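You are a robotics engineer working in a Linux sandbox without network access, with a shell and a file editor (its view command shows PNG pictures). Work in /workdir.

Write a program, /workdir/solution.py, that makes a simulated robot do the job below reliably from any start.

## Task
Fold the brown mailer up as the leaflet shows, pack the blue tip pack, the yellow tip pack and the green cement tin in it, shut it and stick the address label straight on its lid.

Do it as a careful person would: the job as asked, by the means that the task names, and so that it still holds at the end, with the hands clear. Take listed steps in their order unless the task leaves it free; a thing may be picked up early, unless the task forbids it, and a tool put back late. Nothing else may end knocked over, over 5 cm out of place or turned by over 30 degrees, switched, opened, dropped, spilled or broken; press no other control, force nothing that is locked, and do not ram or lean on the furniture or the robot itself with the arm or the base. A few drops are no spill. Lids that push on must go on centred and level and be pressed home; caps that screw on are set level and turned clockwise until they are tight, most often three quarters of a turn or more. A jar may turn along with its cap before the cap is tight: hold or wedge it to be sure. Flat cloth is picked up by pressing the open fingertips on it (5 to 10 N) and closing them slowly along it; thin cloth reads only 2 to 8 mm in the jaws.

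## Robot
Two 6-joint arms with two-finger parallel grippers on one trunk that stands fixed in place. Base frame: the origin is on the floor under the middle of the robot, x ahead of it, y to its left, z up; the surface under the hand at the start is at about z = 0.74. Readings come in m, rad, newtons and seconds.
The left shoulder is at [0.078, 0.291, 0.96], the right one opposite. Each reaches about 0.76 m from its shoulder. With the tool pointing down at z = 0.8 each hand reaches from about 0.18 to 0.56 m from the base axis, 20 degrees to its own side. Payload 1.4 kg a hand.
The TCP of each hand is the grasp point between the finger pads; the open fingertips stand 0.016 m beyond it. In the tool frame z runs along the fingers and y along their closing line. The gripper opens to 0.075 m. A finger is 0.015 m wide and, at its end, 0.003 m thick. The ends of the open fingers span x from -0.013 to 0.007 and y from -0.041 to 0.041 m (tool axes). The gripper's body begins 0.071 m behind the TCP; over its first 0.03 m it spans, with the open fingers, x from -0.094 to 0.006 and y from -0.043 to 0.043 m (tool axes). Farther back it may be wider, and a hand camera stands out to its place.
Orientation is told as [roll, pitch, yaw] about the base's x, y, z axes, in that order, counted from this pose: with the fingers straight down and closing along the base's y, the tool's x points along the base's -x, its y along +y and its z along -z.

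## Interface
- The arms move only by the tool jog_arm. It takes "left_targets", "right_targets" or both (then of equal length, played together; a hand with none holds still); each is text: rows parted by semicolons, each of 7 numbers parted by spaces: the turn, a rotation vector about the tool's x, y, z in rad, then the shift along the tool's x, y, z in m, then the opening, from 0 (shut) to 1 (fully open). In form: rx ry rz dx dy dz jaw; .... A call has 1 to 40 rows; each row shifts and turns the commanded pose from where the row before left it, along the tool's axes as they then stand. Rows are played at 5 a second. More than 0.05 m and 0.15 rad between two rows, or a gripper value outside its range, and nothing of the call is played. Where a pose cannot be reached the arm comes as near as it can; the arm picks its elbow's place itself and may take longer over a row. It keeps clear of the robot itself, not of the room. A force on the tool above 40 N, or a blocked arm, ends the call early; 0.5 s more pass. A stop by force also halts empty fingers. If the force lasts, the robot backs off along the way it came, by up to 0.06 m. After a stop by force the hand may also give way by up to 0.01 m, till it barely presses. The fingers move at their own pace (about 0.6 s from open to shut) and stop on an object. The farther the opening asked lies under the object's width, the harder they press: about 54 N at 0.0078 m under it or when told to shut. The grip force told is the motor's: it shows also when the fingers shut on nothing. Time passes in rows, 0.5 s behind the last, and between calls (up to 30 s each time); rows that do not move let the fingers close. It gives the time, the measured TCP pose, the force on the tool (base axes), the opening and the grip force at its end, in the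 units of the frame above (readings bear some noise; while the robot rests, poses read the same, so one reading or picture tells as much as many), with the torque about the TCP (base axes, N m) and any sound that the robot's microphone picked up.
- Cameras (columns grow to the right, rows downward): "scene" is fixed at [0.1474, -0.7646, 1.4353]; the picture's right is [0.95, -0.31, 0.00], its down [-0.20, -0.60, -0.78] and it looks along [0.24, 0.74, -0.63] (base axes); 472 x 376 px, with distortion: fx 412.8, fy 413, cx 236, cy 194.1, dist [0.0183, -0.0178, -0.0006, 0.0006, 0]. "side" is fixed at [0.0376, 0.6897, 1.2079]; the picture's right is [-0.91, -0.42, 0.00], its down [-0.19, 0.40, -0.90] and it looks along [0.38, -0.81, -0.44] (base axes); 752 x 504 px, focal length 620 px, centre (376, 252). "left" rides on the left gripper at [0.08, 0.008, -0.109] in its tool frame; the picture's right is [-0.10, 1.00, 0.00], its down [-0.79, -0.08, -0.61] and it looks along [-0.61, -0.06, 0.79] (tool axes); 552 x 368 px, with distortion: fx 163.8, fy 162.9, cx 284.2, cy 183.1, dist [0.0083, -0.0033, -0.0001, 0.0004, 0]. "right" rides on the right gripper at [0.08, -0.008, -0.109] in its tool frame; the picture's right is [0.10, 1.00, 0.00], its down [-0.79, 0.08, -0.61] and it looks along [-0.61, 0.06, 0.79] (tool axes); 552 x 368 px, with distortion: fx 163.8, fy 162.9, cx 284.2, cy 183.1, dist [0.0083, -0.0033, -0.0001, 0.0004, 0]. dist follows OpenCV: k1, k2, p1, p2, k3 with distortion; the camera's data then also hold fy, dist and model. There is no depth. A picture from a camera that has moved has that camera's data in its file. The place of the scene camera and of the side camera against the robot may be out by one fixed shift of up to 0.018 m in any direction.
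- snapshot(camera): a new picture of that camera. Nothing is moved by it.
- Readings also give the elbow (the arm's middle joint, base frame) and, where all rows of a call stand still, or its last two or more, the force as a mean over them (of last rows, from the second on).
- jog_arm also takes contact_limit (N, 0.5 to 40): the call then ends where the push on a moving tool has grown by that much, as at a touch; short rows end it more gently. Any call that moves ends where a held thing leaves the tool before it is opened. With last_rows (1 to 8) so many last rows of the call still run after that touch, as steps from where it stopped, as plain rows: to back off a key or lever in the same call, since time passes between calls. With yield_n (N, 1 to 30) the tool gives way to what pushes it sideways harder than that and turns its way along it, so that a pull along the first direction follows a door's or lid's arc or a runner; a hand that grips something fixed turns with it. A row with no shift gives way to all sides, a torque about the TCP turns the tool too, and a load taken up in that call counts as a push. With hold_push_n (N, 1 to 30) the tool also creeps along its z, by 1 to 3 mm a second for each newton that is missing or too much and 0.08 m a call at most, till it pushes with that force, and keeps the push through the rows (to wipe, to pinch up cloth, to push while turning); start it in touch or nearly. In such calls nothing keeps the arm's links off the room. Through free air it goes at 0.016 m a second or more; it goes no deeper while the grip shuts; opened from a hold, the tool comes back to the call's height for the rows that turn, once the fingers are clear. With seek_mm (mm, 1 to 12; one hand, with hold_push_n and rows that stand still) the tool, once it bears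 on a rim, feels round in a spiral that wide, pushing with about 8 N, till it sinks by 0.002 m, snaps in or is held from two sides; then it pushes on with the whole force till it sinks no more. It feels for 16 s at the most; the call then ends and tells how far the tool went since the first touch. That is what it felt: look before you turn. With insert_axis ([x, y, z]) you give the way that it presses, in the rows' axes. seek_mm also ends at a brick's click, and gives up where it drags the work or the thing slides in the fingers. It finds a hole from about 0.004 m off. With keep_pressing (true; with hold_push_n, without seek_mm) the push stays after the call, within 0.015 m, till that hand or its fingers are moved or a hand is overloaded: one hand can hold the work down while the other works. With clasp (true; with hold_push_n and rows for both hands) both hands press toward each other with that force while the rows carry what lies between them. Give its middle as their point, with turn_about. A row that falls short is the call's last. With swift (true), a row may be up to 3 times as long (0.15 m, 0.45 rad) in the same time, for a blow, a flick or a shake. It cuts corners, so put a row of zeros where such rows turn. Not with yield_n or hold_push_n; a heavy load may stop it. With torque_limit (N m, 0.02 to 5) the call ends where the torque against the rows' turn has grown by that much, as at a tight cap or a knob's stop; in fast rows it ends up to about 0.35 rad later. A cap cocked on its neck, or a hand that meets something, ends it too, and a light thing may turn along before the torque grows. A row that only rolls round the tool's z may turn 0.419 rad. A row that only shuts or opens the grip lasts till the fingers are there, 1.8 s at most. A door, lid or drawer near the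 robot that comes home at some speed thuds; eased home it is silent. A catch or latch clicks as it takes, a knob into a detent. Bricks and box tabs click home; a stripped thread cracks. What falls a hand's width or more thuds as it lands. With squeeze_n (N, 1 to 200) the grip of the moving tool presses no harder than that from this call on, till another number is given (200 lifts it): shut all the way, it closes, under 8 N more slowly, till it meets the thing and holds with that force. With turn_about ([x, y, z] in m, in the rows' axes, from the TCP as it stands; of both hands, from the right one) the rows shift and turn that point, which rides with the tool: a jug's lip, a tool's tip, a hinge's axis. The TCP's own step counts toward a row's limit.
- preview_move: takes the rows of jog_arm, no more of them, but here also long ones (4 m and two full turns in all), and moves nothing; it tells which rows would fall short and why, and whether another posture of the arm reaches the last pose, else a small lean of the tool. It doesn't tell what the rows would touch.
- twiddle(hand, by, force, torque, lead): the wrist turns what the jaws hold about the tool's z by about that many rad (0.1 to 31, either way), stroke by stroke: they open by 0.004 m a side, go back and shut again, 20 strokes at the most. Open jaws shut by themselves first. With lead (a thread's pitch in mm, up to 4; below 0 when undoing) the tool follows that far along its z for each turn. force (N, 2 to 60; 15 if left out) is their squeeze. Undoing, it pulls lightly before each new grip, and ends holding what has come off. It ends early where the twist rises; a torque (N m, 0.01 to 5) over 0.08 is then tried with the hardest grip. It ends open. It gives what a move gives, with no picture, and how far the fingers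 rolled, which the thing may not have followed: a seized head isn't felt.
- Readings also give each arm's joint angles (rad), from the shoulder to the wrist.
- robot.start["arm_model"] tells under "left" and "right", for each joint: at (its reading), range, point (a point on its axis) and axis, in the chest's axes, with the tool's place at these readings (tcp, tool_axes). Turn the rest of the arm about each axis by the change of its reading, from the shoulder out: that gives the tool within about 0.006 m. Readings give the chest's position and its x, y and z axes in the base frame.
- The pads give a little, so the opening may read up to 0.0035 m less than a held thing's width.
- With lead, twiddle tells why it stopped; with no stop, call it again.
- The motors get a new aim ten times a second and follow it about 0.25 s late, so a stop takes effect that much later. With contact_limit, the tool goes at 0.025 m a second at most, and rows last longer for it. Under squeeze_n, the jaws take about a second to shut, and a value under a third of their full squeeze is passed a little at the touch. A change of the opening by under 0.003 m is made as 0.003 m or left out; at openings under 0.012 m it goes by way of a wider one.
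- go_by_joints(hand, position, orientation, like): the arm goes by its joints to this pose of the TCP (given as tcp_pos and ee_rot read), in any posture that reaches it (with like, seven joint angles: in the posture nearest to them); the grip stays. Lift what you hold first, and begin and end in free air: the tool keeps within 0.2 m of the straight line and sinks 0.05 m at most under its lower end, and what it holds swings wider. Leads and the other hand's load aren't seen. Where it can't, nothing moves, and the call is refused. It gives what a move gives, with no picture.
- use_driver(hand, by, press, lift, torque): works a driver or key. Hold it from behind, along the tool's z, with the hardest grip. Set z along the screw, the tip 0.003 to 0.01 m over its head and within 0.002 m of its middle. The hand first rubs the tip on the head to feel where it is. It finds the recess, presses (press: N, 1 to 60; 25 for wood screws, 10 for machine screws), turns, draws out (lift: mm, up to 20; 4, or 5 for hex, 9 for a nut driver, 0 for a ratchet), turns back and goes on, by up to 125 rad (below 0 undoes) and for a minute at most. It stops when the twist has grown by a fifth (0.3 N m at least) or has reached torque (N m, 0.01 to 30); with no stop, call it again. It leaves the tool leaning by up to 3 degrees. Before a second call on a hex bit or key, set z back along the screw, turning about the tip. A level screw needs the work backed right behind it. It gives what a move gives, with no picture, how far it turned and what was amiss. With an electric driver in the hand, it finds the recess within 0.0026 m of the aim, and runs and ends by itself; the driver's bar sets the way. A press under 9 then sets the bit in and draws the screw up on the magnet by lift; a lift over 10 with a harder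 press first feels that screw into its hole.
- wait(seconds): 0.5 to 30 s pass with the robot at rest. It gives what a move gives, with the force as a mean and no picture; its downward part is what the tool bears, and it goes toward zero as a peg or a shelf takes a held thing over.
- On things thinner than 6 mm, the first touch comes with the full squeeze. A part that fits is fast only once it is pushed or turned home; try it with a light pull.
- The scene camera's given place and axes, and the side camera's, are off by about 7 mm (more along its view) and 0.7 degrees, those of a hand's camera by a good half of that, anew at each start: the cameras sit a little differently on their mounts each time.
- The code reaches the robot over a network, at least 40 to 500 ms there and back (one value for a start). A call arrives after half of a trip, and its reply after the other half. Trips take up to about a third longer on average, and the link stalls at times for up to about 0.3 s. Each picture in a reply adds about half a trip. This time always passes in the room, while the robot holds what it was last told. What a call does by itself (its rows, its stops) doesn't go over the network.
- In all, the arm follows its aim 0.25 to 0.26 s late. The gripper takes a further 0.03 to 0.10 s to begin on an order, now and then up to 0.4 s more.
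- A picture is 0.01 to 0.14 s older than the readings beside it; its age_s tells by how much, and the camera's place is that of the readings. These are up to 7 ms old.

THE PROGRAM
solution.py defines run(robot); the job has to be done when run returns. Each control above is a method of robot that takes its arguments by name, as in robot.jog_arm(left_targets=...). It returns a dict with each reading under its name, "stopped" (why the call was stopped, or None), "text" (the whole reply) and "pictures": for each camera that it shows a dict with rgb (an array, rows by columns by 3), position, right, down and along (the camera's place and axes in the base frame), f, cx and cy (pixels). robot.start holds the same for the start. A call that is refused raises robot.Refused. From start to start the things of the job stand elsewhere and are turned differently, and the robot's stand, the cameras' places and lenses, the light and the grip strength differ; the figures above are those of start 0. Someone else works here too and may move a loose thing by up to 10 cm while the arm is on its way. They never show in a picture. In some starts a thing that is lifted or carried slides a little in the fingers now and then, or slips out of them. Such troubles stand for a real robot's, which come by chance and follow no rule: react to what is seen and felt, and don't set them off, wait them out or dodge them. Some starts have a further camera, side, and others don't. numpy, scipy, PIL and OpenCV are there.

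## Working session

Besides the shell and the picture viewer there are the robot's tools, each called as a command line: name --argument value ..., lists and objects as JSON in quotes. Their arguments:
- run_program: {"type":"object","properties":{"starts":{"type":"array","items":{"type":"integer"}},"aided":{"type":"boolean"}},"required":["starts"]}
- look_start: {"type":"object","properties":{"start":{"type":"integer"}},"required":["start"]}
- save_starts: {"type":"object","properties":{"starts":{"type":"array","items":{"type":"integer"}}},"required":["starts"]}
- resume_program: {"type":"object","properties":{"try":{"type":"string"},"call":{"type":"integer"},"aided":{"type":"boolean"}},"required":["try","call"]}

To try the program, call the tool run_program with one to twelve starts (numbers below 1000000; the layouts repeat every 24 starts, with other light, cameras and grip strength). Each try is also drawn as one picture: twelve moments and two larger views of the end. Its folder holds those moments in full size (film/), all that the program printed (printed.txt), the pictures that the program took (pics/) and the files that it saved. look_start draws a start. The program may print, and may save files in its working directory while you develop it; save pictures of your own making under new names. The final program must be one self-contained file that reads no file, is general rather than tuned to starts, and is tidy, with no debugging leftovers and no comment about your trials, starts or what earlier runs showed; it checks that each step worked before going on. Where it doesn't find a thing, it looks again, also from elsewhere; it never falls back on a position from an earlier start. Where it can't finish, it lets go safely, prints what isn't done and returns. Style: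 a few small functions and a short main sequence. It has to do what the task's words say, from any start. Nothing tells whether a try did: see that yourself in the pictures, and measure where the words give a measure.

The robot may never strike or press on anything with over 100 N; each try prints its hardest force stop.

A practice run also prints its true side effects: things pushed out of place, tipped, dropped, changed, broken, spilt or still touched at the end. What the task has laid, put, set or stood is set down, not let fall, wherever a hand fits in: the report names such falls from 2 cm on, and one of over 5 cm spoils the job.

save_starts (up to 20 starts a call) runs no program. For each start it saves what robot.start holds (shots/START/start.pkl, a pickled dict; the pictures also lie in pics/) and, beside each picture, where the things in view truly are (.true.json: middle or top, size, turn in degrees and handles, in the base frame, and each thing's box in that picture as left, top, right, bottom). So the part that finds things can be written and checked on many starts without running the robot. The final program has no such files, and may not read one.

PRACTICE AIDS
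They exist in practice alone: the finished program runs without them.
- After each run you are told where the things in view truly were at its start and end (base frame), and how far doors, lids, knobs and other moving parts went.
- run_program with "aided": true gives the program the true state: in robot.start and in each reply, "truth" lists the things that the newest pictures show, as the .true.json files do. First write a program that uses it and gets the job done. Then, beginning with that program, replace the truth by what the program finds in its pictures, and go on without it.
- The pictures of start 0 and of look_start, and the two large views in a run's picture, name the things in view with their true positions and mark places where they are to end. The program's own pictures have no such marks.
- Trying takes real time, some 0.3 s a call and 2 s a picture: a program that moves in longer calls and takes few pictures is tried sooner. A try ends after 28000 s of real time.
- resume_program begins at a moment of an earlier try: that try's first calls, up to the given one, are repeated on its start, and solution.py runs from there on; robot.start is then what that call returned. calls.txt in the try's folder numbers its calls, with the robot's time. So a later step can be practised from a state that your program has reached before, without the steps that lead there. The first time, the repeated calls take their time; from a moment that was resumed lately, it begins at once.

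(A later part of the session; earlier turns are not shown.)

run_program --starts '[66,67,68,69,70,71,72,73,74,75,76,77]' --aided true

```text
start 66: the program ran to its end; ended at 1011 s after 649 calls; force stops 0; side effects: none; picture: runs/127_start66/film.png
truly, at the start (base frame, m): brown mailer middle [0.433, 0.021, 0.741], turned -90.0 degrees; blue tip pack middle [0.573, 0.335, 0.749], turned 121.0 degrees; brown mailer inside top [0.437, 0.021, 0.743], turned -90.0 degrees; yellow tip pack middle [0.604, 0.212, 0.749], turned -170.0 degrees; green cement tin middle [0.695, 0.351, 0.748], turned -35.0 degrees; address label middle [0.474, -0.315, 0.815], turned -78.0 degrees; brown mailer right front ear middle [0.341, -0.098, 0.741], turned to -0.0 degrees (shut 90.0, open 0.0); brown mailer left front ear middle [0.342, 0.142, 0.741], turned to -0.0 degrees (shut 90.0, open 0.0); brown mailer left inner wall middle [0.434, 0.235, 0.741], turned to 0.0 degrees (shut 90.0, open 0.0); brown mailer left wall top middle [0.434, 0.196, 0.741], turned to 0.0 degrees (shut 90.0, open 0.0); brown mailer front wall middle [0.341, 0.022, 0.741], turned to -0.0 degrees (shut 90.0, open 0.0); brown mailer left outer wall middle [0.434, 0.156, 0.741], turned to -0.0 degrees (shut 90.0, open 0.0); brown mailer right outer wall middle [0.433, -0.114, 0.741], turned to -0.0 degrees (shut 90.0, open 0.0); brown mailer right wall top middle [0.432, -0.154, 0.741], turned to 0.0 degrees (shut 90.0, open 0.0); brown mailer right inner wall middle [0.432, -0.193, 0.741], turned to 0.0 degrees (shut 90.0, open 0.0); brown mailer left back ear middle [0.525, 0.141, 0.741], turned to 0.0 degrees (shut 90.0, open 0.0)
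truly, at the end (base frame, m): address label middle [0.44, -0.015, 0.816], turned -53.0 degrees; label feeder middle [0.5, -0.31, 0.777], turned -78.0 degrees; brown mailer left wall top middle [0.379, 0.081, 0.814], turned to 90.8 degrees (shut 90.0, open 0.0); brown mailer left outer wall middle [0.377, 0.084, 0.778], turned to 89.6 degrees (shut 90.0, open 0.0); brown mailer left lid wing middle [0.385, 0.075, 0.786], turned to 90.2 degrees (shut 90.0, open 0.0); brown mailer left inner wall middle [0.381, 0.078, 0.778], turned to 88.6 degrees (shut 90.0, open 0.0); white dye bottle middle [0.385, -0.53, 0.782], turned -90.0 degrees; brown mailer right front ear middle [0.461, -0.093, 0.777], turned to 89.5 degrees (shut 90.0, open 0.0); brown mailer right wall top middle [0.487, -0.075, 0.814], turned to 91.8 degrees (shut 90.0, open 0.0); brown mailer front wall middle [0.386, -0.03, 0.778], turned to 89.3 degrees (shut 90.0, open 0.0); brown mailer tuck flap middle [0.389, -0.028, 0.779], turned to 89.5 degrees (shut 90.0, open 0.0); brown mailer right lid wing middle [0.484, -0.068, 0.786], turned to 89.2 degrees (shut 90.0, open 0.0); brown mailer right outer wall middle [0.489, -0.078, 0.778], turned to 89.6 degrees (shut 90.0, open 0.0); brown mailer right inner wall middle [0.485, -0.072, 0.778], turned to 87.6 degrees (shut 90.0, open 0.0); brown mailer lid middle [0.433, 0.003, 0.813], turned to 90.2 degrees (shut 90.0, open 0.0); dauber brush middle [0.495, -0.53, 0.778], turned 90.0 degrees
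truly, parts that move: brown mailer right front ear turns from 90 (shut) to 0 (open) degrees: -0 at the start, -6.6 to 156.2 on the way, 89.5 at the end; brown mailer left front ear turns from 90 (shut) to 0 (open) degrees: -0 at the start, -5.6 to 156.9 on the way, 89.5 at the end; brown mailer left inner wall turns from 90 (shut) to 0 (open) degrees: 0 at the start, 0 to 134.9 on the way, 88.6 at the end; brown mailer left wall top turns from 90 (shut) to 0 (open) degrees: 0 at the start, 0 to 94.9 on the way, 90.8 at the end; brown mailer front wall turns from 90 (shut) to 0 (open) degrees: -0 at the start, -0 to 138.1 on the way, 89.3 at the end; brown mailer left outer wall turns from 90 (shut) to 0 (open) degrees: -0 at the start, -0 to 90.4 on the way, 89.6 at the end; brown mailer right outer wall turns from 90 (shut) to 0 (open) degrees: -0 at the start, -0 to 90.4 on the way, 89.6 at the end; brown mailer right wall top turns from 90 (shut) to 0 (open) degrees: 0 at the start, -1.2 to 95 on the way, 91.8 at the end

start 67: the program ran to its end; ended at 1046 s after 629 calls; force stops 0; side effects: none; picture: runs/127_start67/film.png
truly, at the start (base frame, m): brown mailer middle [0.344, -0.01, 0.741], turned -103.0 degrees; blue tip pack middle [0.51, 0.196, 0.749], turned 97.0 degrees; brown mailer inside top [0.348, -0.011, 0.743], turned -103.0 degrees; yellow tip pack middle [0.639, 0.159, 0.749], turned -172.0 degrees; green cement tin middle [0.629, 0.245, 0.748], turned -64.0 degrees; address label middle [0.517, -0.43, 0.815], turned -83.0 degrees; brown mailer right outer wall middle [0.314, -0.142, 0.741], turned to -0.0 degrees (shut 90.0, open 0.0); brown mailer right wall top middle [0.305, -0.181, 0.741], turned to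 0.0 degrees (shut 90.0, open 0.0); brown mailer right front ear middle [0.228, -0.107, 0.741], turned to -0.0 degrees (shut 90.0, open 0.0); brown mailer right inner wall middle [0.296, -0.219, 0.741], turned to 0.0 degrees (shut 90.0, open 0.0); brown mailer right back ear middle [0.407, -0.148, 0.741], turned to 0.0 degrees (shut 90.0, open 0.0); brown mailer front wall middle [0.254, 0.011, 0.741], turned to -0.0 degrees (shut 90.0, open 0.0); brown mailer back wall middle [0.435, -0.031, 0.741], turned to -0.0 degrees (shut 90.0, open 0.0); brown mailer right lid wing middle [0.498, -0.163, 0.741], turned to 0.0 degrees (shut 90.0, open 0.0); brown mailer lid middle [0.524, -0.052, 0.741], turned to -0.0 degrees (shut 90.0, open 0.0); brown mailer left front ear middle [0.282, 0.127, 0.741], turned to -0.0 degrees (shut 90.0, open 0.0)
truly, at the end (base frame, m): address label middle [0.446, -0.019, 0.814], turned -54.0 degrees; brown mailer left wall top middle [0.373, 0.072, 0.814], turned to 90.4 degrees (shut 90.0, open 0.0); brown mailer left outer wall middle [0.371, 0.075, 0.778], turned to 89.6 degrees (shut 90.0, open 0.0); brown mailer left lid wing middle [0.379, 0.067, 0.785], turned to 89.2 degrees (shut 90.0, open 0.0); brown mailer left inner wall middle [0.375, 0.069, 0.779], turned to 89.0 degrees (shut 90.0, open 0.0); brown mailer left front ear middle [0.348, 0.053, 0.777], turned to 89.5 degrees (shut 90.0, open 0.0); brown mailer right front ear middle [0.463, -0.099, 0.777], turned to 89.5 degrees (shut 90.0, open 0.0); brown mailer right wall top middle [0.488, -0.08, 0.814], turned to 90.6 degrees (shut 90.0, open 0.0); brown mailer front wall middle [0.385, -0.038, 0.778], turned to 89.3 degrees (shut 90.0, open 0.0); label feeder middle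 [0.543, -0.427, 0.777], turned -83.0 degrees; brown mailer tuck flap middle [0.387, -0.036, 0.777], turned to 88.3 degrees (shut 90.0, open 0.0); brown mailer right lid wing middle [0.485, -0.072, 0.785], turned to 89.2 degrees (shut 90.0, open 0.0); brown mailer right outer wall middle [0.49, -0.082, 0.778], turned to 89.6 degrees (shut 90.0, open 0.0); brown mailer right inner wall middle [0.486, -0.077, 0.778], turned to 88.8 degrees (shut 90.0, open 0.0); brown mailer lid middle [0.431, -0.004, 0.812], turned to 91.4 degrees (shut 90.0, open 0.0); brown mailer back wall middle [0.475, 0.03, 0.778], turned to 91.0 degrees (shut 90.0, open 0.0)
truly, parts that move: brown mailer right outer wall turns from 90 (shut) to 0 (open) degrees: -0 at the start, -0 to 90.5 on the way, 89.6 at the end; brown mailer right wall top turns from 90 (shut) to 0 (open) degrees: 0 at the start, -1.8 to 94.7 on the way, 90.6 at the end; brown mailer right front ear turns from 90 (shut) to 0 (open) degrees: -0 at the start, -8 to 156.8 on the way, 89.5 at the end; brown mailer right inner wall turns from 90 (shut) to 0 (open) degrees: 0 at the start, 0 to 135.9 on the way, 88.8 at the end; brown mailer right back ear turns from 90 (shut) to 0 (open) degrees: 0 at the start, 0 to 172 on the way, 89.5 at the end; brown mailer front wall turns from 90 (shut) to 0 (open) degrees: -0 at the start, -0 to 138.8 on the way, 89.3 at the end; brown mailer back wall turns from 90 (shut) to 0 (open) degrees: -0 at the start, -0 to 91.1 on the way, 91 at the end; brown mailer right lid wing turns from 90 (shut) to 0 (open) degrees: 0 at the start, 0 to 156 on the way, 89.2 at the end

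start 68: the program ran to its end; ended at 1336 s after 659 calls; force stops 0; side effects: none; picture: runs/127_start68/film.png
truly, at the start (base frame, m): brown mailer middle [0.356, -0.052, 0.741], turned -72.0 degrees; blue tip pack middle [0.292, 0.292, 0.749], turned -166.0 degrees; brown mailer inside top [0.36, -0.05, 0.743], turned -72.0 degrees; yellow tip pack middle [0.448, 0.286, 0.749], turned 148.0 degrees; green cement tin middle [0.575, 0.233, 0.748], turned -49.0 degrees; address label middle [0.54, -0.306, 0.815], turned -99.0 degrees; brown mailer front wall middle [0.268, -0.08, 0.741], turned to -0.0 degrees (shut 90.0, open 0.0); brown mailer left inner wall middle [0.291, 0.152, 0.741], turned to 0.0 degrees (shut 90.0, open 0.0); brown mailer left wall top middle [0.303, 0.115, 0.741], turned to 0.0 degrees (shut 90.0, open 0.0); brown mailer right front ear middle [0.305, -0.194, 0.741], turned to -0.0 degrees (shut 90.0, open 0.0); brown mailer left back ear middle [0.406, 0.091, 0.741], turned to 0.0 degrees (shut 90.0, open 0.0); brown mailer left outer wall middle [0.315, 0.077, 0.741], turned to -0.0 degrees (shut 90.0, open 0.0); brown mailer right outer wall middle [0.397, -0.18, 0.741], turned to -0.0 degrees (shut 90.0, open 0.0); brown mailer back wall middle [0.445, -0.023, 0.741], turned to -0.0 degrees (shut 90.0, open 0.0); brown mailer left front ear middle [0.232, 0.035, 0.741], turned to -0.0 degrees (shut 90.0, open 0.0); brown mailer right wall top middle [0.409, -0.218, 0.741], turned to 0.0 degrees (shut 90.0, open 0.0)
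truly, at the end (base frame, m): address label middle [0.408, -0.019, 0.815], turned -90.0 degrees; brown mailer right wall top middle [0.407, -0.095, 0.814], turned to 92.2 degrees (shut 90.0, open 0.0); brown mailer left wall top middle [0.408, 0.095, 0.814], turned to 90.8 degrees (shut 90.0, open 0.0); brown mailer right front ear middle [0.376, -0.095, 0.777], turned to 89.5 degrees (shut 90.0, open 0.0); brown mailer left outer wall middle [0.409, 0.098, 0.778], turned to 89.6 degrees (shut 90.0, open 0.0); brown mailer right outer wall middle [0.407, -0.099, 0.778], turned to 89.6 degrees (shut 90.0, open 0.0); brown mailer left inner wall middle [0.408, 0.091, 0.778], turned to 88.6 degrees (shut 90.0, open 0.0); brown mailer right lid wing middle [0.409, -0.086, 0.786], turned to 93.2 degrees (shut 90.0, open 0.0); brown mailer right inner wall middle [0.407, -0.092, 0.778], turned to 87.2 degrees (shut 90.0, open 0.0); label feeder middle [0.565, -0.31, 0.777], turned -99.0 degrees; white dye bottle middle [0.335, -0.58, 0.782], turned -90.0 degrees; brown mailer lid middle [0.408, 0.0, 0.813], turned to 91.0 degrees (shut 90.0, open 0.0); brown mailer front wall middle [0.351, 0.0, 0.778], turned to 89.4 degrees (shut 90.0, open 0.0); brown mailer tuck flap middle [0.354, 0.0, 0.778], turned to 88.7 degrees (shut 90.0, open 0.0); dauber brush middle [0.445, -0.58, 0.778], turned 90.0 degrees; brown mailer back wall middle [0.464, -0.001, 0.778], turned to 90.9 degrees (shut 90.0, open 0.0)
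truly, parts that move: brown mailer front wall turns from 90 (shut) to 0 (open) degrees: -0 at the start, -0 to 138.2 on the way, 89.4 at the end; brown mailer left inner wall turns from 90 (shut) to 0 (open) degrees: 0 at the start, 0 to 137.4 on the way, 88.6 at the end; brown mailer left wall top turns from 90 (shut) to 0 (open) degrees: 0 at the start, -1.8 to 94.9 on the way, 90.8 at the end; brown mailer right front ear turns from 90 (shut) to 0 (open) degrees: -0 at the start, -6.6 to 157 on the way, 89.5 at the end; brown mailer left back ear turns from 90 (shut) to 0 (open) degrees: 0 at the start, 0 to 172 on the way, 89.5 at the end; brown mailer left outer wall turns from 90 (shut) to 0 (open) degrees: -0 at the start, -0 to 90.5 on the way, 89.6 at the end; brown mailer right outer wall turns from 90 (shut) to 0 (open) degrees: -0 at the start, -0 to 90.4 on the way, 89.6 at the end; brown mailer back wall turns from 90 (shut) to 0 (open) degrees: -0 at the start, -0 to 91.1 on the way, 90.9 at the end
Trying again, as a move was cut short: stopped in row 6 (left hand): the held thing left the tool; the commanded pose is now the measured one.

start 69: the program ran to its end; ended at 1058 s after 677 calls; force stops 0; side effects: none; picture: runs/127_start69/film.png
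truly, at the start (base frame, m): brown mailer middle [0.286, 0.049, 0.741], turned -82.0 degrees; blue tip pack middle [0.415, 0.284, 0.749], turned 114.0 degrees; brown mailer inside top [0.29, 0.049, 0.743], turned -82.0 degrees; yellow tip pack middle [0.572, 0.223, 0.749], turned 4.0 degrees; green cement tin middle [0.549, 0.308, 0.748], turned -20.0 degrees; address label middle [0.267, -0.391, 0.815], turned -87.0 degrees; brown mailer right outer wall middle [0.305, -0.085, 0.741], turned to -0.0 degrees (shut 90.0, open 0.0); brown mailer right front ear middle [0.212, -0.082, 0.741], turned to -0.0 degrees (shut 90.0, open 0.0); brown mailer right wall top middle [0.31, -0.124, 0.741], turned to 0.0 degrees (shut 90.0, open 0.0); brown mailer front wall middle [0.195, 0.036, 0.741], turned to -0.0 degrees (shut 90.0, open 0.0); brown mailer right back ear middle [0.393, -0.058, 0.741], turned to 0.0 degrees (shut 90.0, open 0.0); brown mailer right inner wall middle [0.315, -0.163, 0.741], turned to 0.0 degrees (shut 90.0, open 0.0); brown mailer left back ear middle [0.361, 0.18, 0.741], turned to 0.0 degrees (shut 90.0, open 0.0); brown mailer left wall top middle [0.263, 0.222, 0.741], turned to 0.0 degrees (shut 90.0, open 0.0); brown mailer left outer wall middle [0.268, 0.183, 0.741], turned to -0.0 degrees (shut 90.0, open 0.0); brown mailer back wall middle [0.379, 0.061, 0.741], turned to -0.0 degrees (shut 90.0, open 0.0)
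truly, at the end (base frame, m): brown mailer middle [0.424, 0.005, 0.741], turned -51.0 degrees; address label middle [0.44, -0.011, 0.826], turned -51.0 degrees; label feeder middle [0.293, -0.39, 0.777], turned -87.0 degrees; brown mailer left wall top middle [0.363, 0.079, 0.814], turned to 91.8 degrees (shut 90.0, open 0.0); brown mailer left lid wing middle [0.366, 0.071, 0.797], turned to 89.0 degrees (shut 90.0, open 0.0); brown mailer left outer wall middle [0.361, 0.081, 0.778], turned to 89.6 degrees (shut 90.0, open 0.0); brown mailer left inner wall middle [0.366, 0.076, 0.778], turned to 87.6 degrees (shut 90.0, open 0.0); brown mailer left front ear middle [0.339, 0.058, 0.777], turned to 89.5 degrees (shut 90.0, open 0.0); brown mailer tuck flap middle [0.383, -0.029, 0.8], turned to 99.1 degrees (shut 90.0, open 0.0); brown mailer right front ear middle [0.46, -0.089, 0.777], turned to 89.5 degrees (shut 90.0, open 0.0); brown mailer right wall top middle [0.484, -0.068, 0.814], turned to 91.6 degrees (shut 90.0, open 0.0); brown mailer front wall middle [0.38, -0.031, 0.778], turned to 89.3 degrees (shut 90.0, open 0.0); brown mailer right lid wing middle [0.477, -0.065, 0.797], turned to 89.0 degrees (shut 90.0, open 0.0); white dye bottle middle [0.285, -0.58, 0.782], turned -90.0 degrees; brown mailer right outer wall middle [0.487, -0.071, 0.778], turned to 89.6 degrees (shut 90.0, open 0.0); brown mailer lid middle [0.425, 0.006, 0.824], turned to 79.0 degrees (shut 90.0, open 0.0)
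truly, parts that move: brown mailer right outer wall turns from 90 (shut) to 0 (open) degrees: -0 at the start, -0 to 90.5 on the way, 89.6 at the end; brown mailer right front ear turns from 90 (shut) to 0 (open) degrees: -0 at the start, -8.2 to 156.4 on the way, 89.5 at the end; brown mailer right wall top turns from 90 (shut) to 0 (open) degrees: 0 at the start, -3.4 to 94.9 on the way, 91.6 at the end; brown mailer front wall turns from 90 (shut) to 0 (open) degrees: -0 at the start, -0 to 138.9 on the way, 89.3 at the end; brown mailer right back ear turns from 90 (shut) to 0 (open) degrees: 0 at the start, 0 to 172 on the way, 89.5 at the end; brown mailer right inner wall turns from 90 (shut) to 0 (open) degrees: 0 at the start, 0 to 136 on the way, 87.8 at the end; brown mailer left back ear turns from 90 (shut) to 0 (open) degrees: 0 at the start, 0 to 172 on the way, 89.5 at the end; brown mailer left wall top turns from 90 (shut) to 0 (open) degrees: 0 at the start, -3.6 to 94.8 on the way, 91.8 at the end
Trying again, as the flat mailer is not to be made out.

start 70: the program ran to its end; ended at 1126 s after 619 calls; force stops 0; side effects: none; picture: runs/127_start70/film.png
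truly, at the start (base frame, m): brown mailer middle [0.342, -0.038, 0.741], turned -108.0 degrees; blue tip pack middle [0.281, 0.234, 0.749], turned 132.0 degrees; brown mailer inside top [0.346, -0.039, 0.743], turned -108.0 degrees; yellow tip pack middle [0.461, 0.235, 0.749], turned 24.0 degrees; green cement tin middle [0.535, 0.132, 0.748], turned 70.0 degrees; address label middle [0.494, -0.339, 0.815], turned -86.0 degrees; brown mailer right outer wall middle [0.3, -0.166, 0.741], turned to -0.0 degrees (shut 90.0, open 0.0); brown mailer right wall top middle [0.288, -0.204, 0.741], turned to 0.0 degrees (shut 90.0, open 0.0); brown mailer right front ear middle [0.218, -0.124, 0.741], turned to -0.0 degrees (shut 90.0, open 0.0); brown mailer right back ear middle [0.392, -0.18, 0.741], turned to 0.0 degrees (shut 90.0, open 0.0); brown mailer right inner wall middle [0.276, -0.241, 0.741], turned to 0.0 degrees (shut 90.0, open 0.0); brown mailer front wall middle [0.254, -0.009, 0.741], turned to -0.0 degrees (shut 90.0, open 0.0); brown mailer back wall middle [0.431, -0.066, 0.741], turned to -0.0 degrees (shut 90.0, open 0.0); brown mailer right lid wing middle [0.482, -0.203, 0.741], turned to 0.0 degrees (shut 90.0, open 0.0); brown mailer lid middle [0.517, -0.095, 0.741], turned to -0.0 degrees (shut 90.0, open 0.0); brown mailer left outer wall middle [0.383, 0.091, 0.741], turned to -0.0 degrees (shut 90.0, open 0.0)
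truly, at the end (base frame, m): address label middle [0.403, -0.02, 0.815], turned -88.0 degrees; brown mailer left wall top middle [0.403, 0.094, 0.814], turned to 91.2 degrees (shut 90.0, open 0.0); brown mailer right wall top middle [0.407, -0.097, 0.814], turned to 91.1 degrees (shut 90.0, open 0.0); brown mailer right front ear middle [0.375, -0.097, 0.777], turned to 89.5 degrees (shut 90.0, open 0.0); brown mailer left outer wall middle [0.402, 0.097, 0.778], turned to 89.6 degrees (shut 90.0, open 0.0); brown mailer right outer wall middle [0.407, -0.1, 0.778], turned to 89.6 degrees (shut 90.0, open 0.0); brown mailer left lid wing middle [0.405, 0.086, 0.785], turned to 89.2 degrees (shut 90.0, open 0.0); label feeder middle [0.52, -0.337, 0.777], turned -86.0 degrees; brown mailer left inner wall middle [0.403, 0.09, 0.778], turned to 88.2 degrees (shut 90.0, open 0.0); brown mailer right lid wing middle [0.409, -0.089, 0.785], turned to 89.2 degrees (shut 90.0, open 0.0); brown mailer right inner wall middle [0.407, -0.093, 0.778], turned to 88.3 degrees (shut 90.0, open 0.0); brown mailer lid middle [0.405, -0.001, 0.812], turned to 91.4 degrees (shut 90.0, open 0.0); brown mailer front wall middle [0.348, -0.003, 0.778], turned to 89.3 degrees (shut 90.0, open 0.0); brown mailer tuck flap middle [0.351, -0.003, 0.777], turned to 88.3 degrees (shut 90.0, open 0.0); white dye bottle middle [0.285, -0.63, 0.782], turned -90.0 degrees; brown mailer back wall middle [0.461, 0.0, 0.778], turned to 91.0 degrees (shut 90.0, open 0.0)
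truly, parts that move: brown mailer right outer wall turns from 90 (shut) to 0 (open) degrees: -0 at the start, -0 to 90.4 on the way, 89.6 at the end; brown mailer right wall top turns from 90 (shut) to 0 (open) degrees: 0 at the start, -0.7 to 94.9 on the way, 91.1 at the end; brown mailer right front ear turns from 90 (shut) to 0 (open) degrees: -0 at the start, -8.3 to 156.3 on the way, 89.5 at the end; brown mailer right back ear turns from 90 (shut) to 0 (open) degrees: 0 at the start, 0 to 172 on the way, 89.5 at the end; brown mailer right inner wall turns from 90 (shut) to 0 (open) degrees: 0 at the start, 0 to 135.3 on the way, 88.3 at the end; brown mailer front wall turns from 90 (shut) to 0 (open) degrees: -0 at the start, -0 to 139.5 on the way, 89.3 at the end; brown mailer back wall turns from 90 (shut) to 0 (open) degrees: -0 at the start, -0 to 91.1 on the way, 91 at the end; brown mailer right lid wing turns from 90 (shut) to 0 (open) degrees: 0 at the start, 0 to 161.9 on the way, 89.2 at the end

start 71: the program ran to its end; ended at 1149 s after 662 calls; force stops 0; side effects: none; picture: runs/127_start71/film.png
truly, at the start (base frame, m): brown mailer middle [0.439, -0.051, 0.741], turned -81.0 degrees; blue tip pack middle [0.416, 0.289, 0.749], turned 107.0 degrees; brown mailer inside top [0.443, -0.05, 0.743], turned -81.0 degrees; yellow tip pack middle [0.522, 0.287, 0.749], turned -9.0 degrees; green cement tin middle [0.562, 0.188, 0.748], turned 162.0 degrees; address label middle [0.571, -0.348, 0.815], turned -58.0 degrees; brown mailer front wall middle [0.348, -0.066, 0.741], turned to -0.0 degrees (shut 90.0, open 0.0); brown mailer right front ear middle [0.368, -0.184, 0.741], turned to -0.0 degrees (shut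 90.0, open 0.0); brown mailer left front ear middle [0.33, 0.053, 0.741], turned to -0.0 degrees (shut 90.0, open 0.0); brown mailer right outer wall middle [0.461, -0.184, 0.741], turned to -0.0 degrees (shut 90.0, open 0.0); brown mailer right wall top middle [0.467, -0.224, 0.741], turned to 0.0 degrees (shut 90.0, open 0.0); brown mailer left outer wall middle [0.418, 0.082, 0.741], turned to -0.0 degrees (shut 90.0, open 0.0); brown mailer right inner wall middle [0.473, -0.262, 0.741], turned to 0.0 degrees (shut 90.0, open 0.0); brown mailer left wall top middle [0.412, 0.122, 0.741], turned to 0.0 degrees (shut 90.0, open 0.0); brown mailer back wall middle [0.531, -0.036, 0.741], turned to -0.0 degrees (shut 90.0, open 0.0); brown mailer right back ear middle [0.549, -0.155, 0.741], turned to 0.0 degrees (shut 90.0, open 0.0)
truly, at the end (base frame, m): address label middle [0.444, -0.021, 0.815], turned -52.0 degrees; brown mailer left wall top middle [0.373, 0.07, 0.815], turned to 89.6 degrees (shut 90.0, open 0.0); brown mailer left outer wall middle [0.371, 0.073, 0.778], turned to 89.6 degrees (shut 90.0, open 0.0); brown mailer left lid wing middle [0.38, 0.064, 0.785], turned to 91.1 degrees (shut 90.0, open 0.0); brown mailer left inner wall middle [0.375, 0.067, 0.779], turned to 89.8 degrees (shut 90.0, open 0.0); brown mailer left front ear middle [0.349, 0.05, 0.777], turned to 89.5 degrees (shut 90.0, open 0.0); brown mailer right wall top middle [0.494, -0.077, 0.814], turned to 90.8 degrees (shut 90.0, open 0.0); brown mailer front wall middle [0.389, -0.04, 0.778], turned to 89.3 degrees (shut 90.0, open 0.0); brown mailer tuck flap middle [0.392, -0.038, 0.777], turned to 88.4 degrees (shut 90.0, open 0.0); brown mailer right lid wing middle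 [0.489, -0.069, 0.785], turned to 91.5 degrees (shut 90.0, open 0.0); white dye bottle middle [0.385, -0.58, 0.782], turned -90.0 degrees; brown mailer right outer wall middle [0.496, -0.08, 0.778], turned to 89.6 degrees (shut 90.0, open 0.0); brown mailer right inner wall middle [0.491, -0.074, 0.778], turned to 88.7 degrees (shut 90.0, open 0.0); label feeder middle [0.594, -0.334, 0.777], turned -58.0 degrees; brown mailer lid middle [0.433, -0.004, 0.812], turned to 91.3 degrees (shut 90.0, open 0.0); brown mailer back wall middle [0.477, 0.032, 0.778], turned to 91.0 degrees (shut 90.0, open 0.0)
truly, parts that move: brown mailer front wall turns from 90 (shut) to 0 (open) degrees: -0 at the start, -0 to 137.7 on the way, 89.3 at the end; brown mailer right front ear turns from 90 (shut) to 0 (open) degrees: -0 at the start, -5.8 to 156.6 on the way, 89.5 at the end; brown mailer left front ear turns from 90 (shut) to 0 (open) degrees: -0 at the start, -5 to 156.6 on the way, 89.5 at the end; brown mailer right outer wall turns from 90 (shut) to 0 (open) degrees: -0 at the start, -0 to 90.4 on the way, 89.6 at the end; brown mailer right wall top turns from 90 (shut) to 0 (open) degrees: 0 at the start, -3.5 to 94.1 on the way, 90.8 at the end; brown mailer left outer wall turns from 90 (shut) to 0 (open) degrees: -0 at the start, -0 to 90.5 on the way, 89.6 at the end; brown mailer right inner wall turns from 90 (shut) to 0 (open) degrees: 0 at the start, 0 to 137.3 on the way, 88.7 at the end; brown mailer left wall top turns from 90 (shut) to 0 (open) degrees: 0 at the start, -1.5 to 91 on the way, 89.6 at the end
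Trying again, as the left inner has not stayed up.

start 72: the program ran to its end; ended at 1162 s after 722 calls; force stops 0; side effects: none; picture: runs/127_start72/film.png
truly, at the start (base frame, m): brown mailer middle [0.39, -0.083, 0.741], turned -34.0 degrees; blue tip pack middle [0.248, 0.186, 0.749], turned -69.0 degrees; brown mailer inside top [0.392, -0.08, 0.743], turned -34.0 degrees; yellow tip pack middle [0.379, 0.224, 0.749], turned 100.0 degrees; green cement tin middle [0.645, 0.208, 0.748], turned 44.0 degrees; address label middle [0.302, -0.386, 0.815], turned -101.0 degrees; brown mailer left back ear middle [0.342, 0.06, 0.741], turned to 0.0 degrees (shut 90.0, open 0.0); brown mailer left lid wing middle [0.398, 0.133, 0.741], turned to 0.0 degrees (shut 90.0, open 0.0); brown mailer left inner wall middle [0.213, 0.036, 0.741], turned to 0.0 degrees (shut 90.0, open 0.0); brown mailer left wall top middle [0.245, 0.014, 0.741], turned to 0.0 degrees (shut 90.0, open 0.0); brown mailer front wall middle [0.338, -0.16, 0.741], turned to 0.0 degrees (shut 90.0, open 0.0); brown mailer left outer wall middle [0.278, -0.008, 0.741], turned to -0.0 degrees (shut 90.0, open 0.0); brown mailer left front ear middle [0.239, -0.092, 0.741], turned to -0.0 degrees (shut 90.0, open 0.0); brown mailer right front ear middle [0.439, -0.226, 0.741], turned to -0.0 degrees (shut 90.0, open 0.0); brown mailer back wall middle [0.442, -0.006, 0.741], turned to -0.0 degrees (shut 90.0, open 0.0); brown mailer lid middle [0.493, 0.07, 0.741], turned to -0.0 degrees (shut 90.0, open 0.0)
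truly, at the end (base frame, m): address label middle [0.412, -0.019, 0.814], turned -92.0 degrees; label feeder middle [0.328, -0.391, 0.777], turned -101.0 degrees; brown mailer right wall top middle [0.405, -0.094, 0.814], turned to 91.0 degrees (shut 90.0, open 0.0); brown mailer left wall top middle [0.413, 0.096, 0.814], turned to 91.2 degrees (shut 90.0, open 0.0); brown mailer right front ear middle [0.374, -0.092, 0.777], turned to 89.5 degrees (shut 90.0, open 0.0); brown mailer right outer wall middle [0.405, -0.097, 0.778], turned to 89.6 degrees (shut 90.0, open 0.0); brown mailer right lid wing middle [0.407, -0.086, 0.785], turned to 89.2 degrees (shut 90.0, open 0.0); brown mailer left outer wall middle [0.413, 0.1, 0.778], turned to 89.6 degrees (shut 90.0, open 0.0); brown mailer right inner wall middle [0.405, -0.09, 0.778], turned to 88.4 degrees (shut 90.0, open 0.0); brown mailer left inner wall middle [0.413, 0.093, 0.778], turned to 88.2 degrees (shut 90.0, open 0.0); brown mailer lid middle [0.409, 0.001, 0.812], turned to 91.3 degrees (shut 90.0, open 0.0); brown mailer front wall middle [0.352, 0.004, 0.778], turned to 89.3 degrees (shut 90.0, open 0.0); brown mailer tuck flap middle [0.355, 0.004, 0.777], turned to 88.3 degrees (shut 90.0, open 0.0); white dye bottle middle [0.285, -0.63, 0.782], turned -90.0 degrees; brown mailer back wall middle [0.465, -0.001, 0.778], turned to 91.0 degrees (shut 90.0, open 0.0); dauber brush middle [0.395, -0.63, 0.778], turned 90.0 degrees
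truly, parts that move: brown mailer left back ear turns from 90 (shut) to 0 (open) degrees: 0 at the start, 0 to 172 on the way, 89.5 at the end; brown mailer left lid wing turns from 90 (shut) to 0 (open) degrees: 0 at the start, 0 to 164.8 on the way, 89.2 at the end; brown mailer left inner wall turns from 90 (shut) to 0 (open) degrees: 0 at the start, 0 to 138.9 on the way, 88.2 at the end; brown mailer left wall top turns from 90 (shut) to 0 (open) degrees: 0 at the start, -0.8 to 94.5 on the way, 91.2 at the end; brown mailer front wall turns from 90 (shut) to 0 (open) degrees: 0 at the start, 0 to 139.1 on the way, 89.3 at the end; brown mailer left outer wall turns from 90 (shut) to 0 (open) degrees: -0 at the start, -0 to 90.4 on the way, 89.6 at the end; brown mailer left front ear turns from 90 (shut) to 0 (open) degrees: -0 at the start, -7 to 155.9 on the way, 89.5 at the end; brown mailer right front ear turns from 90 (shut) to 0 (open) degrees: -0 at the start, -8 to 156.8 on the way, 89.5 at the end
Trying again, as the blue tip pack has moved.

start 73: the program ran to its end; ended at 1339 s after 685 calls; force stops 0; side effects: none; picture: runs/127_start73/film.png
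truly, at the start (base frame, m): brown mailer middle [0.319, -0.118, 0.741], turned -102.0 degrees; blue tip pack middle [0.465, 0.061, 0.749], turned -6.0 degrees; brown mailer inside top [0.323, -0.119, 0.743], turned -102.0 degrees; yellow tip pack middle [0.243, 0.206, 0.749], turned -55.0 degrees; green cement tin middle [0.582, 0.113, 0.748], turned 31.0 degrees; address label middle [0.361, -0.481, 0.815], turned -68.0 degrees; brown mailer right outer wall middle [0.291, -0.25, 0.741], turned to -0.0 degrees (shut 90.0, open 0.0); brown mailer right front ear middle [0.205, -0.217, 0.741], turned to -0.0 degrees (shut 90.0, open 0.0); brown mailer front wall middle [0.228, -0.099, 0.741], turned to -0.0 degrees (shut 90.0, open 0.0); brown mailer right wall top middle [0.283, -0.289, 0.741], turned to 0.0 degrees (shut 90.0, open 0.0); brown mailer right back ear middle [0.384, -0.254, 0.741], turned to 0.0 degrees (shut 90.0, open 0.0); brown mailer back wall middle [0.41, -0.137, 0.741], turned to -0.0 degrees (shut 90.0, open 0.0); brown mailer right inner wall middle [0.275, -0.327, 0.741], turned to 0.0 degrees (shut 90.0, open 0.0); brown mailer left front ear middle [0.254, 0.018, 0.741], turned to -0.0 degrees (shut 90.0, open 0.0); brown mailer left outer wall middle [0.347, 0.014, 0.741], turned to -0.0 degrees (shut 90.0, open 0.0); brown mailer right lid wing middle [0.476, -0.267, 0.741], turned to 0.0 degrees (shut 90.0, open 0.0)
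truly, at the end (base frame, m): address label middle [0.439, -0.02, 0.815], turned -50.0 degrees; label feeder middle [0.385, -0.471, 0.777], turned -67.0 degrees; brown mailer left wall top middle [0.373, 0.075, 0.814], turned to 91.6 degrees (shut 90.0, open 0.0); brown mailer left outer wall middle [0.371, 0.078, 0.778], turned to 89.6 degrees (shut 90.0, open 0.0); brown mailer left lid wing middle [0.38, 0.069, 0.785], turned to 92.4 degrees (shut 90.0, open 0.0); brown mailer left inner wall middle [0.375, 0.072, 0.778], turned to 87.8 degrees (shut 90.0, open 0.0); brown mailer right front ear middle [0.465, -0.095, 0.777], turned to 89.5 degrees (shut 90.0, open 0.0); brown mailer right wall top middle [0.49, -0.075, 0.814], turned to 91.7 degrees (shut 90.0, open 0.0); brown mailer front wall middle [0.387, -0.035, 0.778], turned to 89.3 degrees (shut 90.0, open 0.0); brown mailer tuck flap middle [0.389, -0.033, 0.777], turned to 88.5 degrees (shut 90.0, open 0.0); brown mailer right lid wing middle [0.486, -0.068, 0.785], turned to 89.9 degrees (shut 90.0, open 0.0); brown mailer right outer wall middle [0.492, -0.078, 0.778], turned to 89.6 degrees (shut 90.0, open 0.0); brown mailer right inner wall middle [0.488, -0.072, 0.778], turned to 87.7 degrees (shut 90.0, open 0.0); brown mailer lid middle [0.432, 0.0, 0.812], turned to 91.2 degrees (shut 90.0, open 0.0); brown mailer back wall middle [0.475, 0.034, 0.778], turned to 91.0 degrees (shut 90.0, open 0.0); white dye bottle middle [0.285, -0.68, 0.782], turned -90.0 degrees
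truly, parts that move: brown mailer right outer wall turns from 90 (shut) to 0 (open) degrees: -0 at the start, -0 to 90.5 on the way, 89.6 at the end; brown mailer right front ear turns from 90 (shut) to 0 (open) degrees: -0 at the start, -9 to 156.3 on the way, 89.5 at the end; brown mailer front wall turns from 90 (shut) to 0 (open) degrees: -0 at the start, -0 to 139.5 on the way, 89.3 at the end; brown mailer right wall top turns from 90 (shut) to 0 (open) degrees: 0 at the start, -0.8 to 94.9 on the way, 91.7 at the end; brown mailer right back ear turns from 90 (shut) to 0 (open) degrees: 0 at the start, 0 to 172 on the way, 89.5 at the end; brown mailer back wall turns from 90 (shut) to 0 (open) degrees: -0 at the start, -0.1 to 91.1 on the way, 91 at the end; brown mailer right inner wall turns from 90 (shut) to 0 (open) degrees: 0 at the start, 0 to 135.2 on the way, 87.7 at the end; brown mailer left front ear turns from 90 (shut) to 0 (open) degrees: -0 at the start, -7.6 to 157 on the way, 89.5 at the end
Trying again, as a move was cut short: stopped in row 2 (left hand): the held thing left the tool; the commanded pose is now the measured one.
Trying again, as a move was cut short: stopped in row 4 (left hand): the held thing left the tool; the commanded pose is now the measured one.

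start 74: the program ran to its end; ended at 1135 s after 641 calls; force stops 0; side effects: none; picture: runs/127_start74/film.png
truly, at the start (base frame, m): brown mailer middle [0.364, -0.092, 0.741], turned -98.0 degrees; blue tip pack middle [0.382, 0.241, 0.749], turned 2.0 degrees; brown mailer inside top [0.368, -0.093, 0.743], turned -98.0 degrees; yellow tip pack middle [0.493, 0.205, 0.749], turned 78.0 degrees; green cement tin middle [0.645, 0.051, 0.748], turned 116.0 degrees; address label middle [0.513, -0.36, 0.815], turned -84.0 degrees; brown mailer right outer wall middle [0.344, -0.226, 0.741], turned to -0.0 degrees (shut 90.0, open 0.0); brown mailer right wall top middle [0.338, -0.265, 0.741], turned to 0.0 degrees (shut 90.0, open 0.0); brown mailer right front ear middle [0.256, -0.198, 0.741], turned to -0.0 degrees (shut 90.0, open 0.0); brown mailer right back ear middle [0.437, -0.225, 0.741], turned to 0.0 degrees (shut 90.0, open 0.0); brown mailer right inner wall middle [0.332, -0.304, 0.741], turned to 0.0 degrees (shut 90.0, open 0.0); brown mailer left front ear middle [0.291, 0.04, 0.741], turned to -0.0 degrees (shut 90.0, open 0.0); brown mailer left wall top middle [0.39, 0.081, 0.741], turned to 0.0 degrees (shut 90.0, open 0.0); brown mailer left inner wall middle [0.395, 0.12, 0.741], turned to 0.0 degrees (shut 90.0, open 0.0); brown mailer front wall middle [0.272, -0.079, 0.741], turned to -0.0 degrees (shut 90.0, open 0.0); brown mailer back wall middle [0.456, -0.106, 0.741], turned to -0.0 degrees (shut 90.0, open 0.0)
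truly, at the end (base frame, m): address label middle [0.408, -0.023, 0.815], turned -89.0 degrees; brown mailer right wall top middle [0.411, -0.098, 0.814], turned to 91.8 degrees (shut 90.0, open 0.0); brown mailer left wall top middle [0.408, 0.093, 0.814], turned to 91.7 degrees (shut 90.0, open 0.0); brown mailer right front ear middle [0.379, -0.098, 0.777], turned to 89.5 degrees (shut 90.0, open 0.0); brown mailer right outer wall middle [0.411, -0.101, 0.778], turned to 89.6 degrees (shut 90.0, open 0.0); brown mailer left outer wall middle [0.408, 0.096, 0.778], turned to 89.6 degrees (shut 90.0, open 0.0); brown mailer right lid wing middle [0.412, -0.09, 0.785], turned to 89.2 degrees (shut 90.0, open 0.0); brown mailer right inner wall middle [0.411, -0.094, 0.778], turned to 87.6 degrees (shut 90.0, open 0.0); brown mailer left lid wing middle [0.41, 0.085, 0.785], turned to 89.2 degrees (shut 90.0, open 0.0); brown mailer left inner wall middle [0.408, 0.089, 0.778], turned to 87.7 degrees (shut 90.0, open 0.0); label feeder middle [0.539, -0.357, 0.777], turned -84.0 degrees; brown mailer lid middle [0.41, -0.003, 0.812], turned to 91.4 degrees (shut 90.0, open 0.0); brown mailer front wall middle [0.353, -0.003, 0.778], turned to 89.3 degrees (shut 90.0, open 0.0); brown mailer tuck flap middle [0.356, -0.003, 0.777], turned to 88.3 degrees (shut 90.0, open 0.0); white dye bottle middle [0.335, -0.63, 0.782], turned -90.0 degrees; brown mailer back wall middle [0.465, -0.002, 0.778], turned to 91.0 degrees (shut 90.0, open 0.0)
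truly, parts that move: brown mailer right outer wall turns from 90 (shut) to 0 (open) degrees: -0 at the start, -0 to 90.4 on the way, 89.6 at the end; brown mailer right wall top turns from 90 (shut) to 0 (open) degrees: 0 at the start, -3.8 to 94.9 on the way, 91.8 at the end; brown mailer right front ear turns from 90 (shut) to 0 (open) degrees: -0 at the start, -8.4 to 156.4 on the way, 89.5 at the end; brown mailer right back ear turns from 90 (shut) to 0 (open) degrees: 0 at the start, 0 to 172 on the way, 89.5 at the end; brown mailer right inner wall turns from 90 (shut) to 0 (open) degrees: 0 at the start, 0 to 140.6 on the way, 87.6 at the end; brown mailer left front ear turns from 90 (shut) to 0 (open) degrees: -0 at the start, -7.2 to 156.5 on the way, 89.5 at the end; brown mailer left wall top turns from 90 (shut) to 0 (open) degrees: 0 at the start, -0.4 to 94.9 on the way, 91.7 at the end; brown mailer left inner wall turns from 90 (shut) to 0 (open) degrees: 0 at the start, 0 to 137.8 on the way, 87.7 at the end

start 75: the program ran to its end; ended at 1122 s after 704 calls; force stops 0; side effects: none; picture: runs/127_start75/film.png
truly, at the start (base frame, m): brown mailer middle [0.407, -0.13, 0.741], turned -81.0 degrees; blue tip pack middle [0.632, 0.129, 0.749], turned 15.0 degrees; brown mailer inside top [0.411, -0.129, 0.743], turned -81.0 degrees; yellow tip pack middle [0.52, 0.126, 0.749], turned -113.0 degrees; green cement tin middle [0.325, 0.174, 0.748], turned 109.0 degrees; address label middle [0.448, -0.474, 0.815], turned -85.0 degrees; brown mailer front wall middle [0.315, -0.144, 0.741], turned to -0.0 degrees (shut 90.0, open 0.0); brown mailer right front ear middle [0.336, -0.263, 0.741], turned to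 -0.0 degrees (shut 90.0, open 0.0); brown mailer left front ear middle [0.297, -0.026, 0.741], turned to -0.0 degrees (shut 90.0, open 0.0); brown mailer right outer wall middle [0.428, -0.263, 0.741], turned to -0.0 degrees (shut 90.0, open 0.0); brown mailer left outer wall middle [0.385, 0.004, 0.741], turned to -0.0 degrees (shut 90.0, open 0.0); brown mailer right wall top middle [0.435, -0.302, 0.741], turned to 0.0 degrees (shut 90.0, open 0.0); brown mailer back wall middle [0.499, -0.114, 0.741], turned to -0.0 degrees (shut 90.0, open 0.0); brown mailer left wall top middle [0.378, 0.043, 0.741], turned to 0.0 degrees (shut 90.0, open 0.0); brown mailer right inner wall middle [0.441, -0.341, 0.741], turned to 0.0 degrees (shut 90.0, open 0.0); brown mailer right back ear middle [0.516, -0.233, 0.741], turned to 0.0 degrees (shut 90.0, open 0.0)
truly, at the end (base frame, m): brown mailer middle [0.424, 0.006, 0.741], turned -52.0 degrees; yellow tip pack middle [0.359, 0.13, 0.749], turned -162.0 degrees; address label middle [0.44, -0.014, 0.815], turned -53.0 degrees; brown mailer left wall top middle [0.366, 0.081, 0.814], turned to 90.6 degrees (shut 90.0, open 0.0); brown mailer left outer wall middle [0.364, 0.084, 0.778], turned to 89.6 degrees (shut 90.0, open 0.0); brown mailer left lid wing middle [0.372, 0.076, 0.785], turned to 89.9 degrees (shut 90.0, open 0.0); brown mailer left inner wall middle [0.368, 0.078, 0.779], turned to 88.9 degrees (shut 90.0, open 0.0); brown mailer left front ear middle [0.341, 0.061, 0.777], turned to 89.5 degrees (shut 90.0, open 0.0); label feeder middle [0.473, -0.472, 0.777], turned -85.0 degrees; brown mailer right front ear middle [0.457, -0.089, 0.777], turned to 89.5 degrees (shut 90.0, open 0.0); brown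 mailer right wall top middle [0.482, -0.07, 0.815], turned to 88.3 degrees (shut 90.0, open 0.0); brown mailer front wall middle [0.379, -0.029, 0.778], turned to 89.3 degrees (shut 90.0, open 0.0); brown mailer tuck flap middle [0.382, -0.027, 0.777], turned to 88.3 degrees (shut 90.0, open 0.0); brown mailer right lid wing middle [0.479, -0.062, 0.785], turned to 89.2 degrees (shut 90.0, open 0.0); brown mailer right outer wall middle [0.485, -0.072, 0.778], turned to 89.6 degrees (shut 90.0, open 0.0); brown mailer right inner wall middle [0.48, -0.067, 0.779], turned to 91.1 degrees (shut 90.0, open 0.0)
truly, parts that move: brown mailer front wall turns from 90 (shut) to 0 (open) degrees: -0 at the start, -0 to 139.3 on the way, 89.3 at the end; brown mailer right front ear turns from 90 (shut) to 0 (open) degrees: -0 at the start, -9.1 to 156.8 on the way, 89.5 at the end; brown mailer left front ear turns from 90 (shut) to 0 (open) degrees: -0 at the start, -7.8 to 156.6 on the way, 89.5 at the end; brown mailer right outer wall turns from 90 (shut) to 0 (open) degrees: -0 at the start, -0 to 90.5 on the way, 89.6 at the end; brown mailer left outer wall turns from 90 (shut) to 0 (open) degrees: -0 at the start, -0.1 to 90.4 on the way, 89.6 at the end; brown mailer right wall top turns from 90 (shut) to 0 (open) degrees: 0 at the start, 0 to 94.9 on the way, 88.3 at the end; brown mailer back wall turns from 90 (shut) to 0 (open) degrees: -0 at the start, -0.1 to 91.1 on the way, 91 at the end; brown mailer left wall top turns from 90 (shut) to 0 (open) degrees: 0 at the start, -1.5 to 94.8 on the way, 90.6 at the end
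Trying again, as the card is jammed.
Trying again, as the mailer has moved.
Trying again, as the mailer has moved.

start 76: the program ran to its end; ended at 1070 s after 592 calls; force stops 0; side effects: none; picture: runs/127_start76/film.png
truly, at the start (base frame, m): brown mailer middle [0.399, 0.005, 0.741], turned -79.0 degrees; blue tip pack middle [0.419, 0.318, 0.749], turned -8.0 degrees; brown mailer inside top [0.403, 0.006, 0.743], turned -79.0 degrees; yellow tip pack middle [0.644, 0.246, 0.749], turned -16.0 degrees; green cement tin middle [0.537, 0.261, 0.748], turned 4.0 degrees; address label middle [0.339, -0.369, 0.815], turned -90.0 degrees; brown mailer left inner wall middle [0.357, 0.215, 0.741], turned to 0.0 degrees (shut 90.0, open 0.0); brown mailer right front ear middle [0.333, -0.131, 0.741], turned to -0.0 degrees (shut 90.0, open 0.0); brown mailer front wall middle [0.308, -0.013, 0.741], turned to -0.0 degrees (shut 90.0, open 0.0); brown mailer left wall top middle [0.365, 0.176, 0.741], turned to 0.0 degrees (shut 90.0, open 0.0); brown mailer right outer wall middle [0.426, -0.127, 0.741], turned to -0.0 degrees (shut 90.0, open 0.0); brown mailer left outer wall middle [0.373, 0.137, 0.741], turned to -0.0 degrees (shut 90.0, open 0.0); brown mailer right wall top middle [0.434, -0.167, 0.741], turned to 0.0 degrees (shut 90.0, open 0.0); brown mailer left back ear middle [0.465, 0.141, 0.741], turned to 0.0 degrees (shut 90.0, open 0.0); brown mailer left front ear middle [0.286, 0.105, 0.741], turned to -0.0 degrees (shut 90.0, open 0.0); brown mailer right inner wall middle [0.442, -0.205, 0.741], turned to 0.0 degrees (shut 90.0, open 0.0)
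truly, at the end (base frame, m): brown mailer middle [0.401, 0.003, 0.741], turned -90.0 degrees; address label middle [0.392, -0.019, 0.814], turned -91.0 degrees; label feeder middle [0.365, -0.369, 0.777], turned -90.0 degrees; brown mailer left wall top middle [0.401, 0.098, 0.814], turned to 91.5 degrees (shut 90.0, open 0.0); brown mailer right wall top middle [0.402, -0.092, 0.814], turned to 91.4 degrees (shut 90.0, open 0.0); brown mailer right front ear middle [0.37, -0.092, 0.777], turned to 89.5 degrees (shut 90.0, open 0.0); brown mailer left outer wall middle [0.401, 0.102, 0.778], turned to 89.6 degrees (shut 90.0, open 0.0); brown mailer right outer wall middle [0.402, -0.096, 0.778], turned to 89.6 degrees (shut 90.0, open 0.0); brown mailer left inner wall middle [0.401, 0.094, 0.778], turned to 87.9 degrees (shut 90.0, open 0.0); brown mailer right inner wall middle [0.402, -0.088, 0.778], turned to 88.0 degrees (shut 90.0, open 0.0); brown mailer right lid wing middle [0.403, -0.083, 0.785], turned to 93.1 degrees (shut 90.0, open 0.0); white dye bottle middle [0.335, -0.58, 0.782], turned -90.0 degrees; brown mailer lid middle [0.402, 0.003, 0.812], turned to 91.4 degrees (shut 90.0, open 0.0); brown mailer front wall middle [0.344, 0.003, 0.778], turned to 89.3 degrees (shut 90.0, open 0.0); brown mailer tuck flap middle [0.347, 0.003, 0.777], turned to 88.3 degrees (shut 90.0, open 0.0); dauber brush middle [0.445, -0.58, 0.778], turned 90.0 degrees
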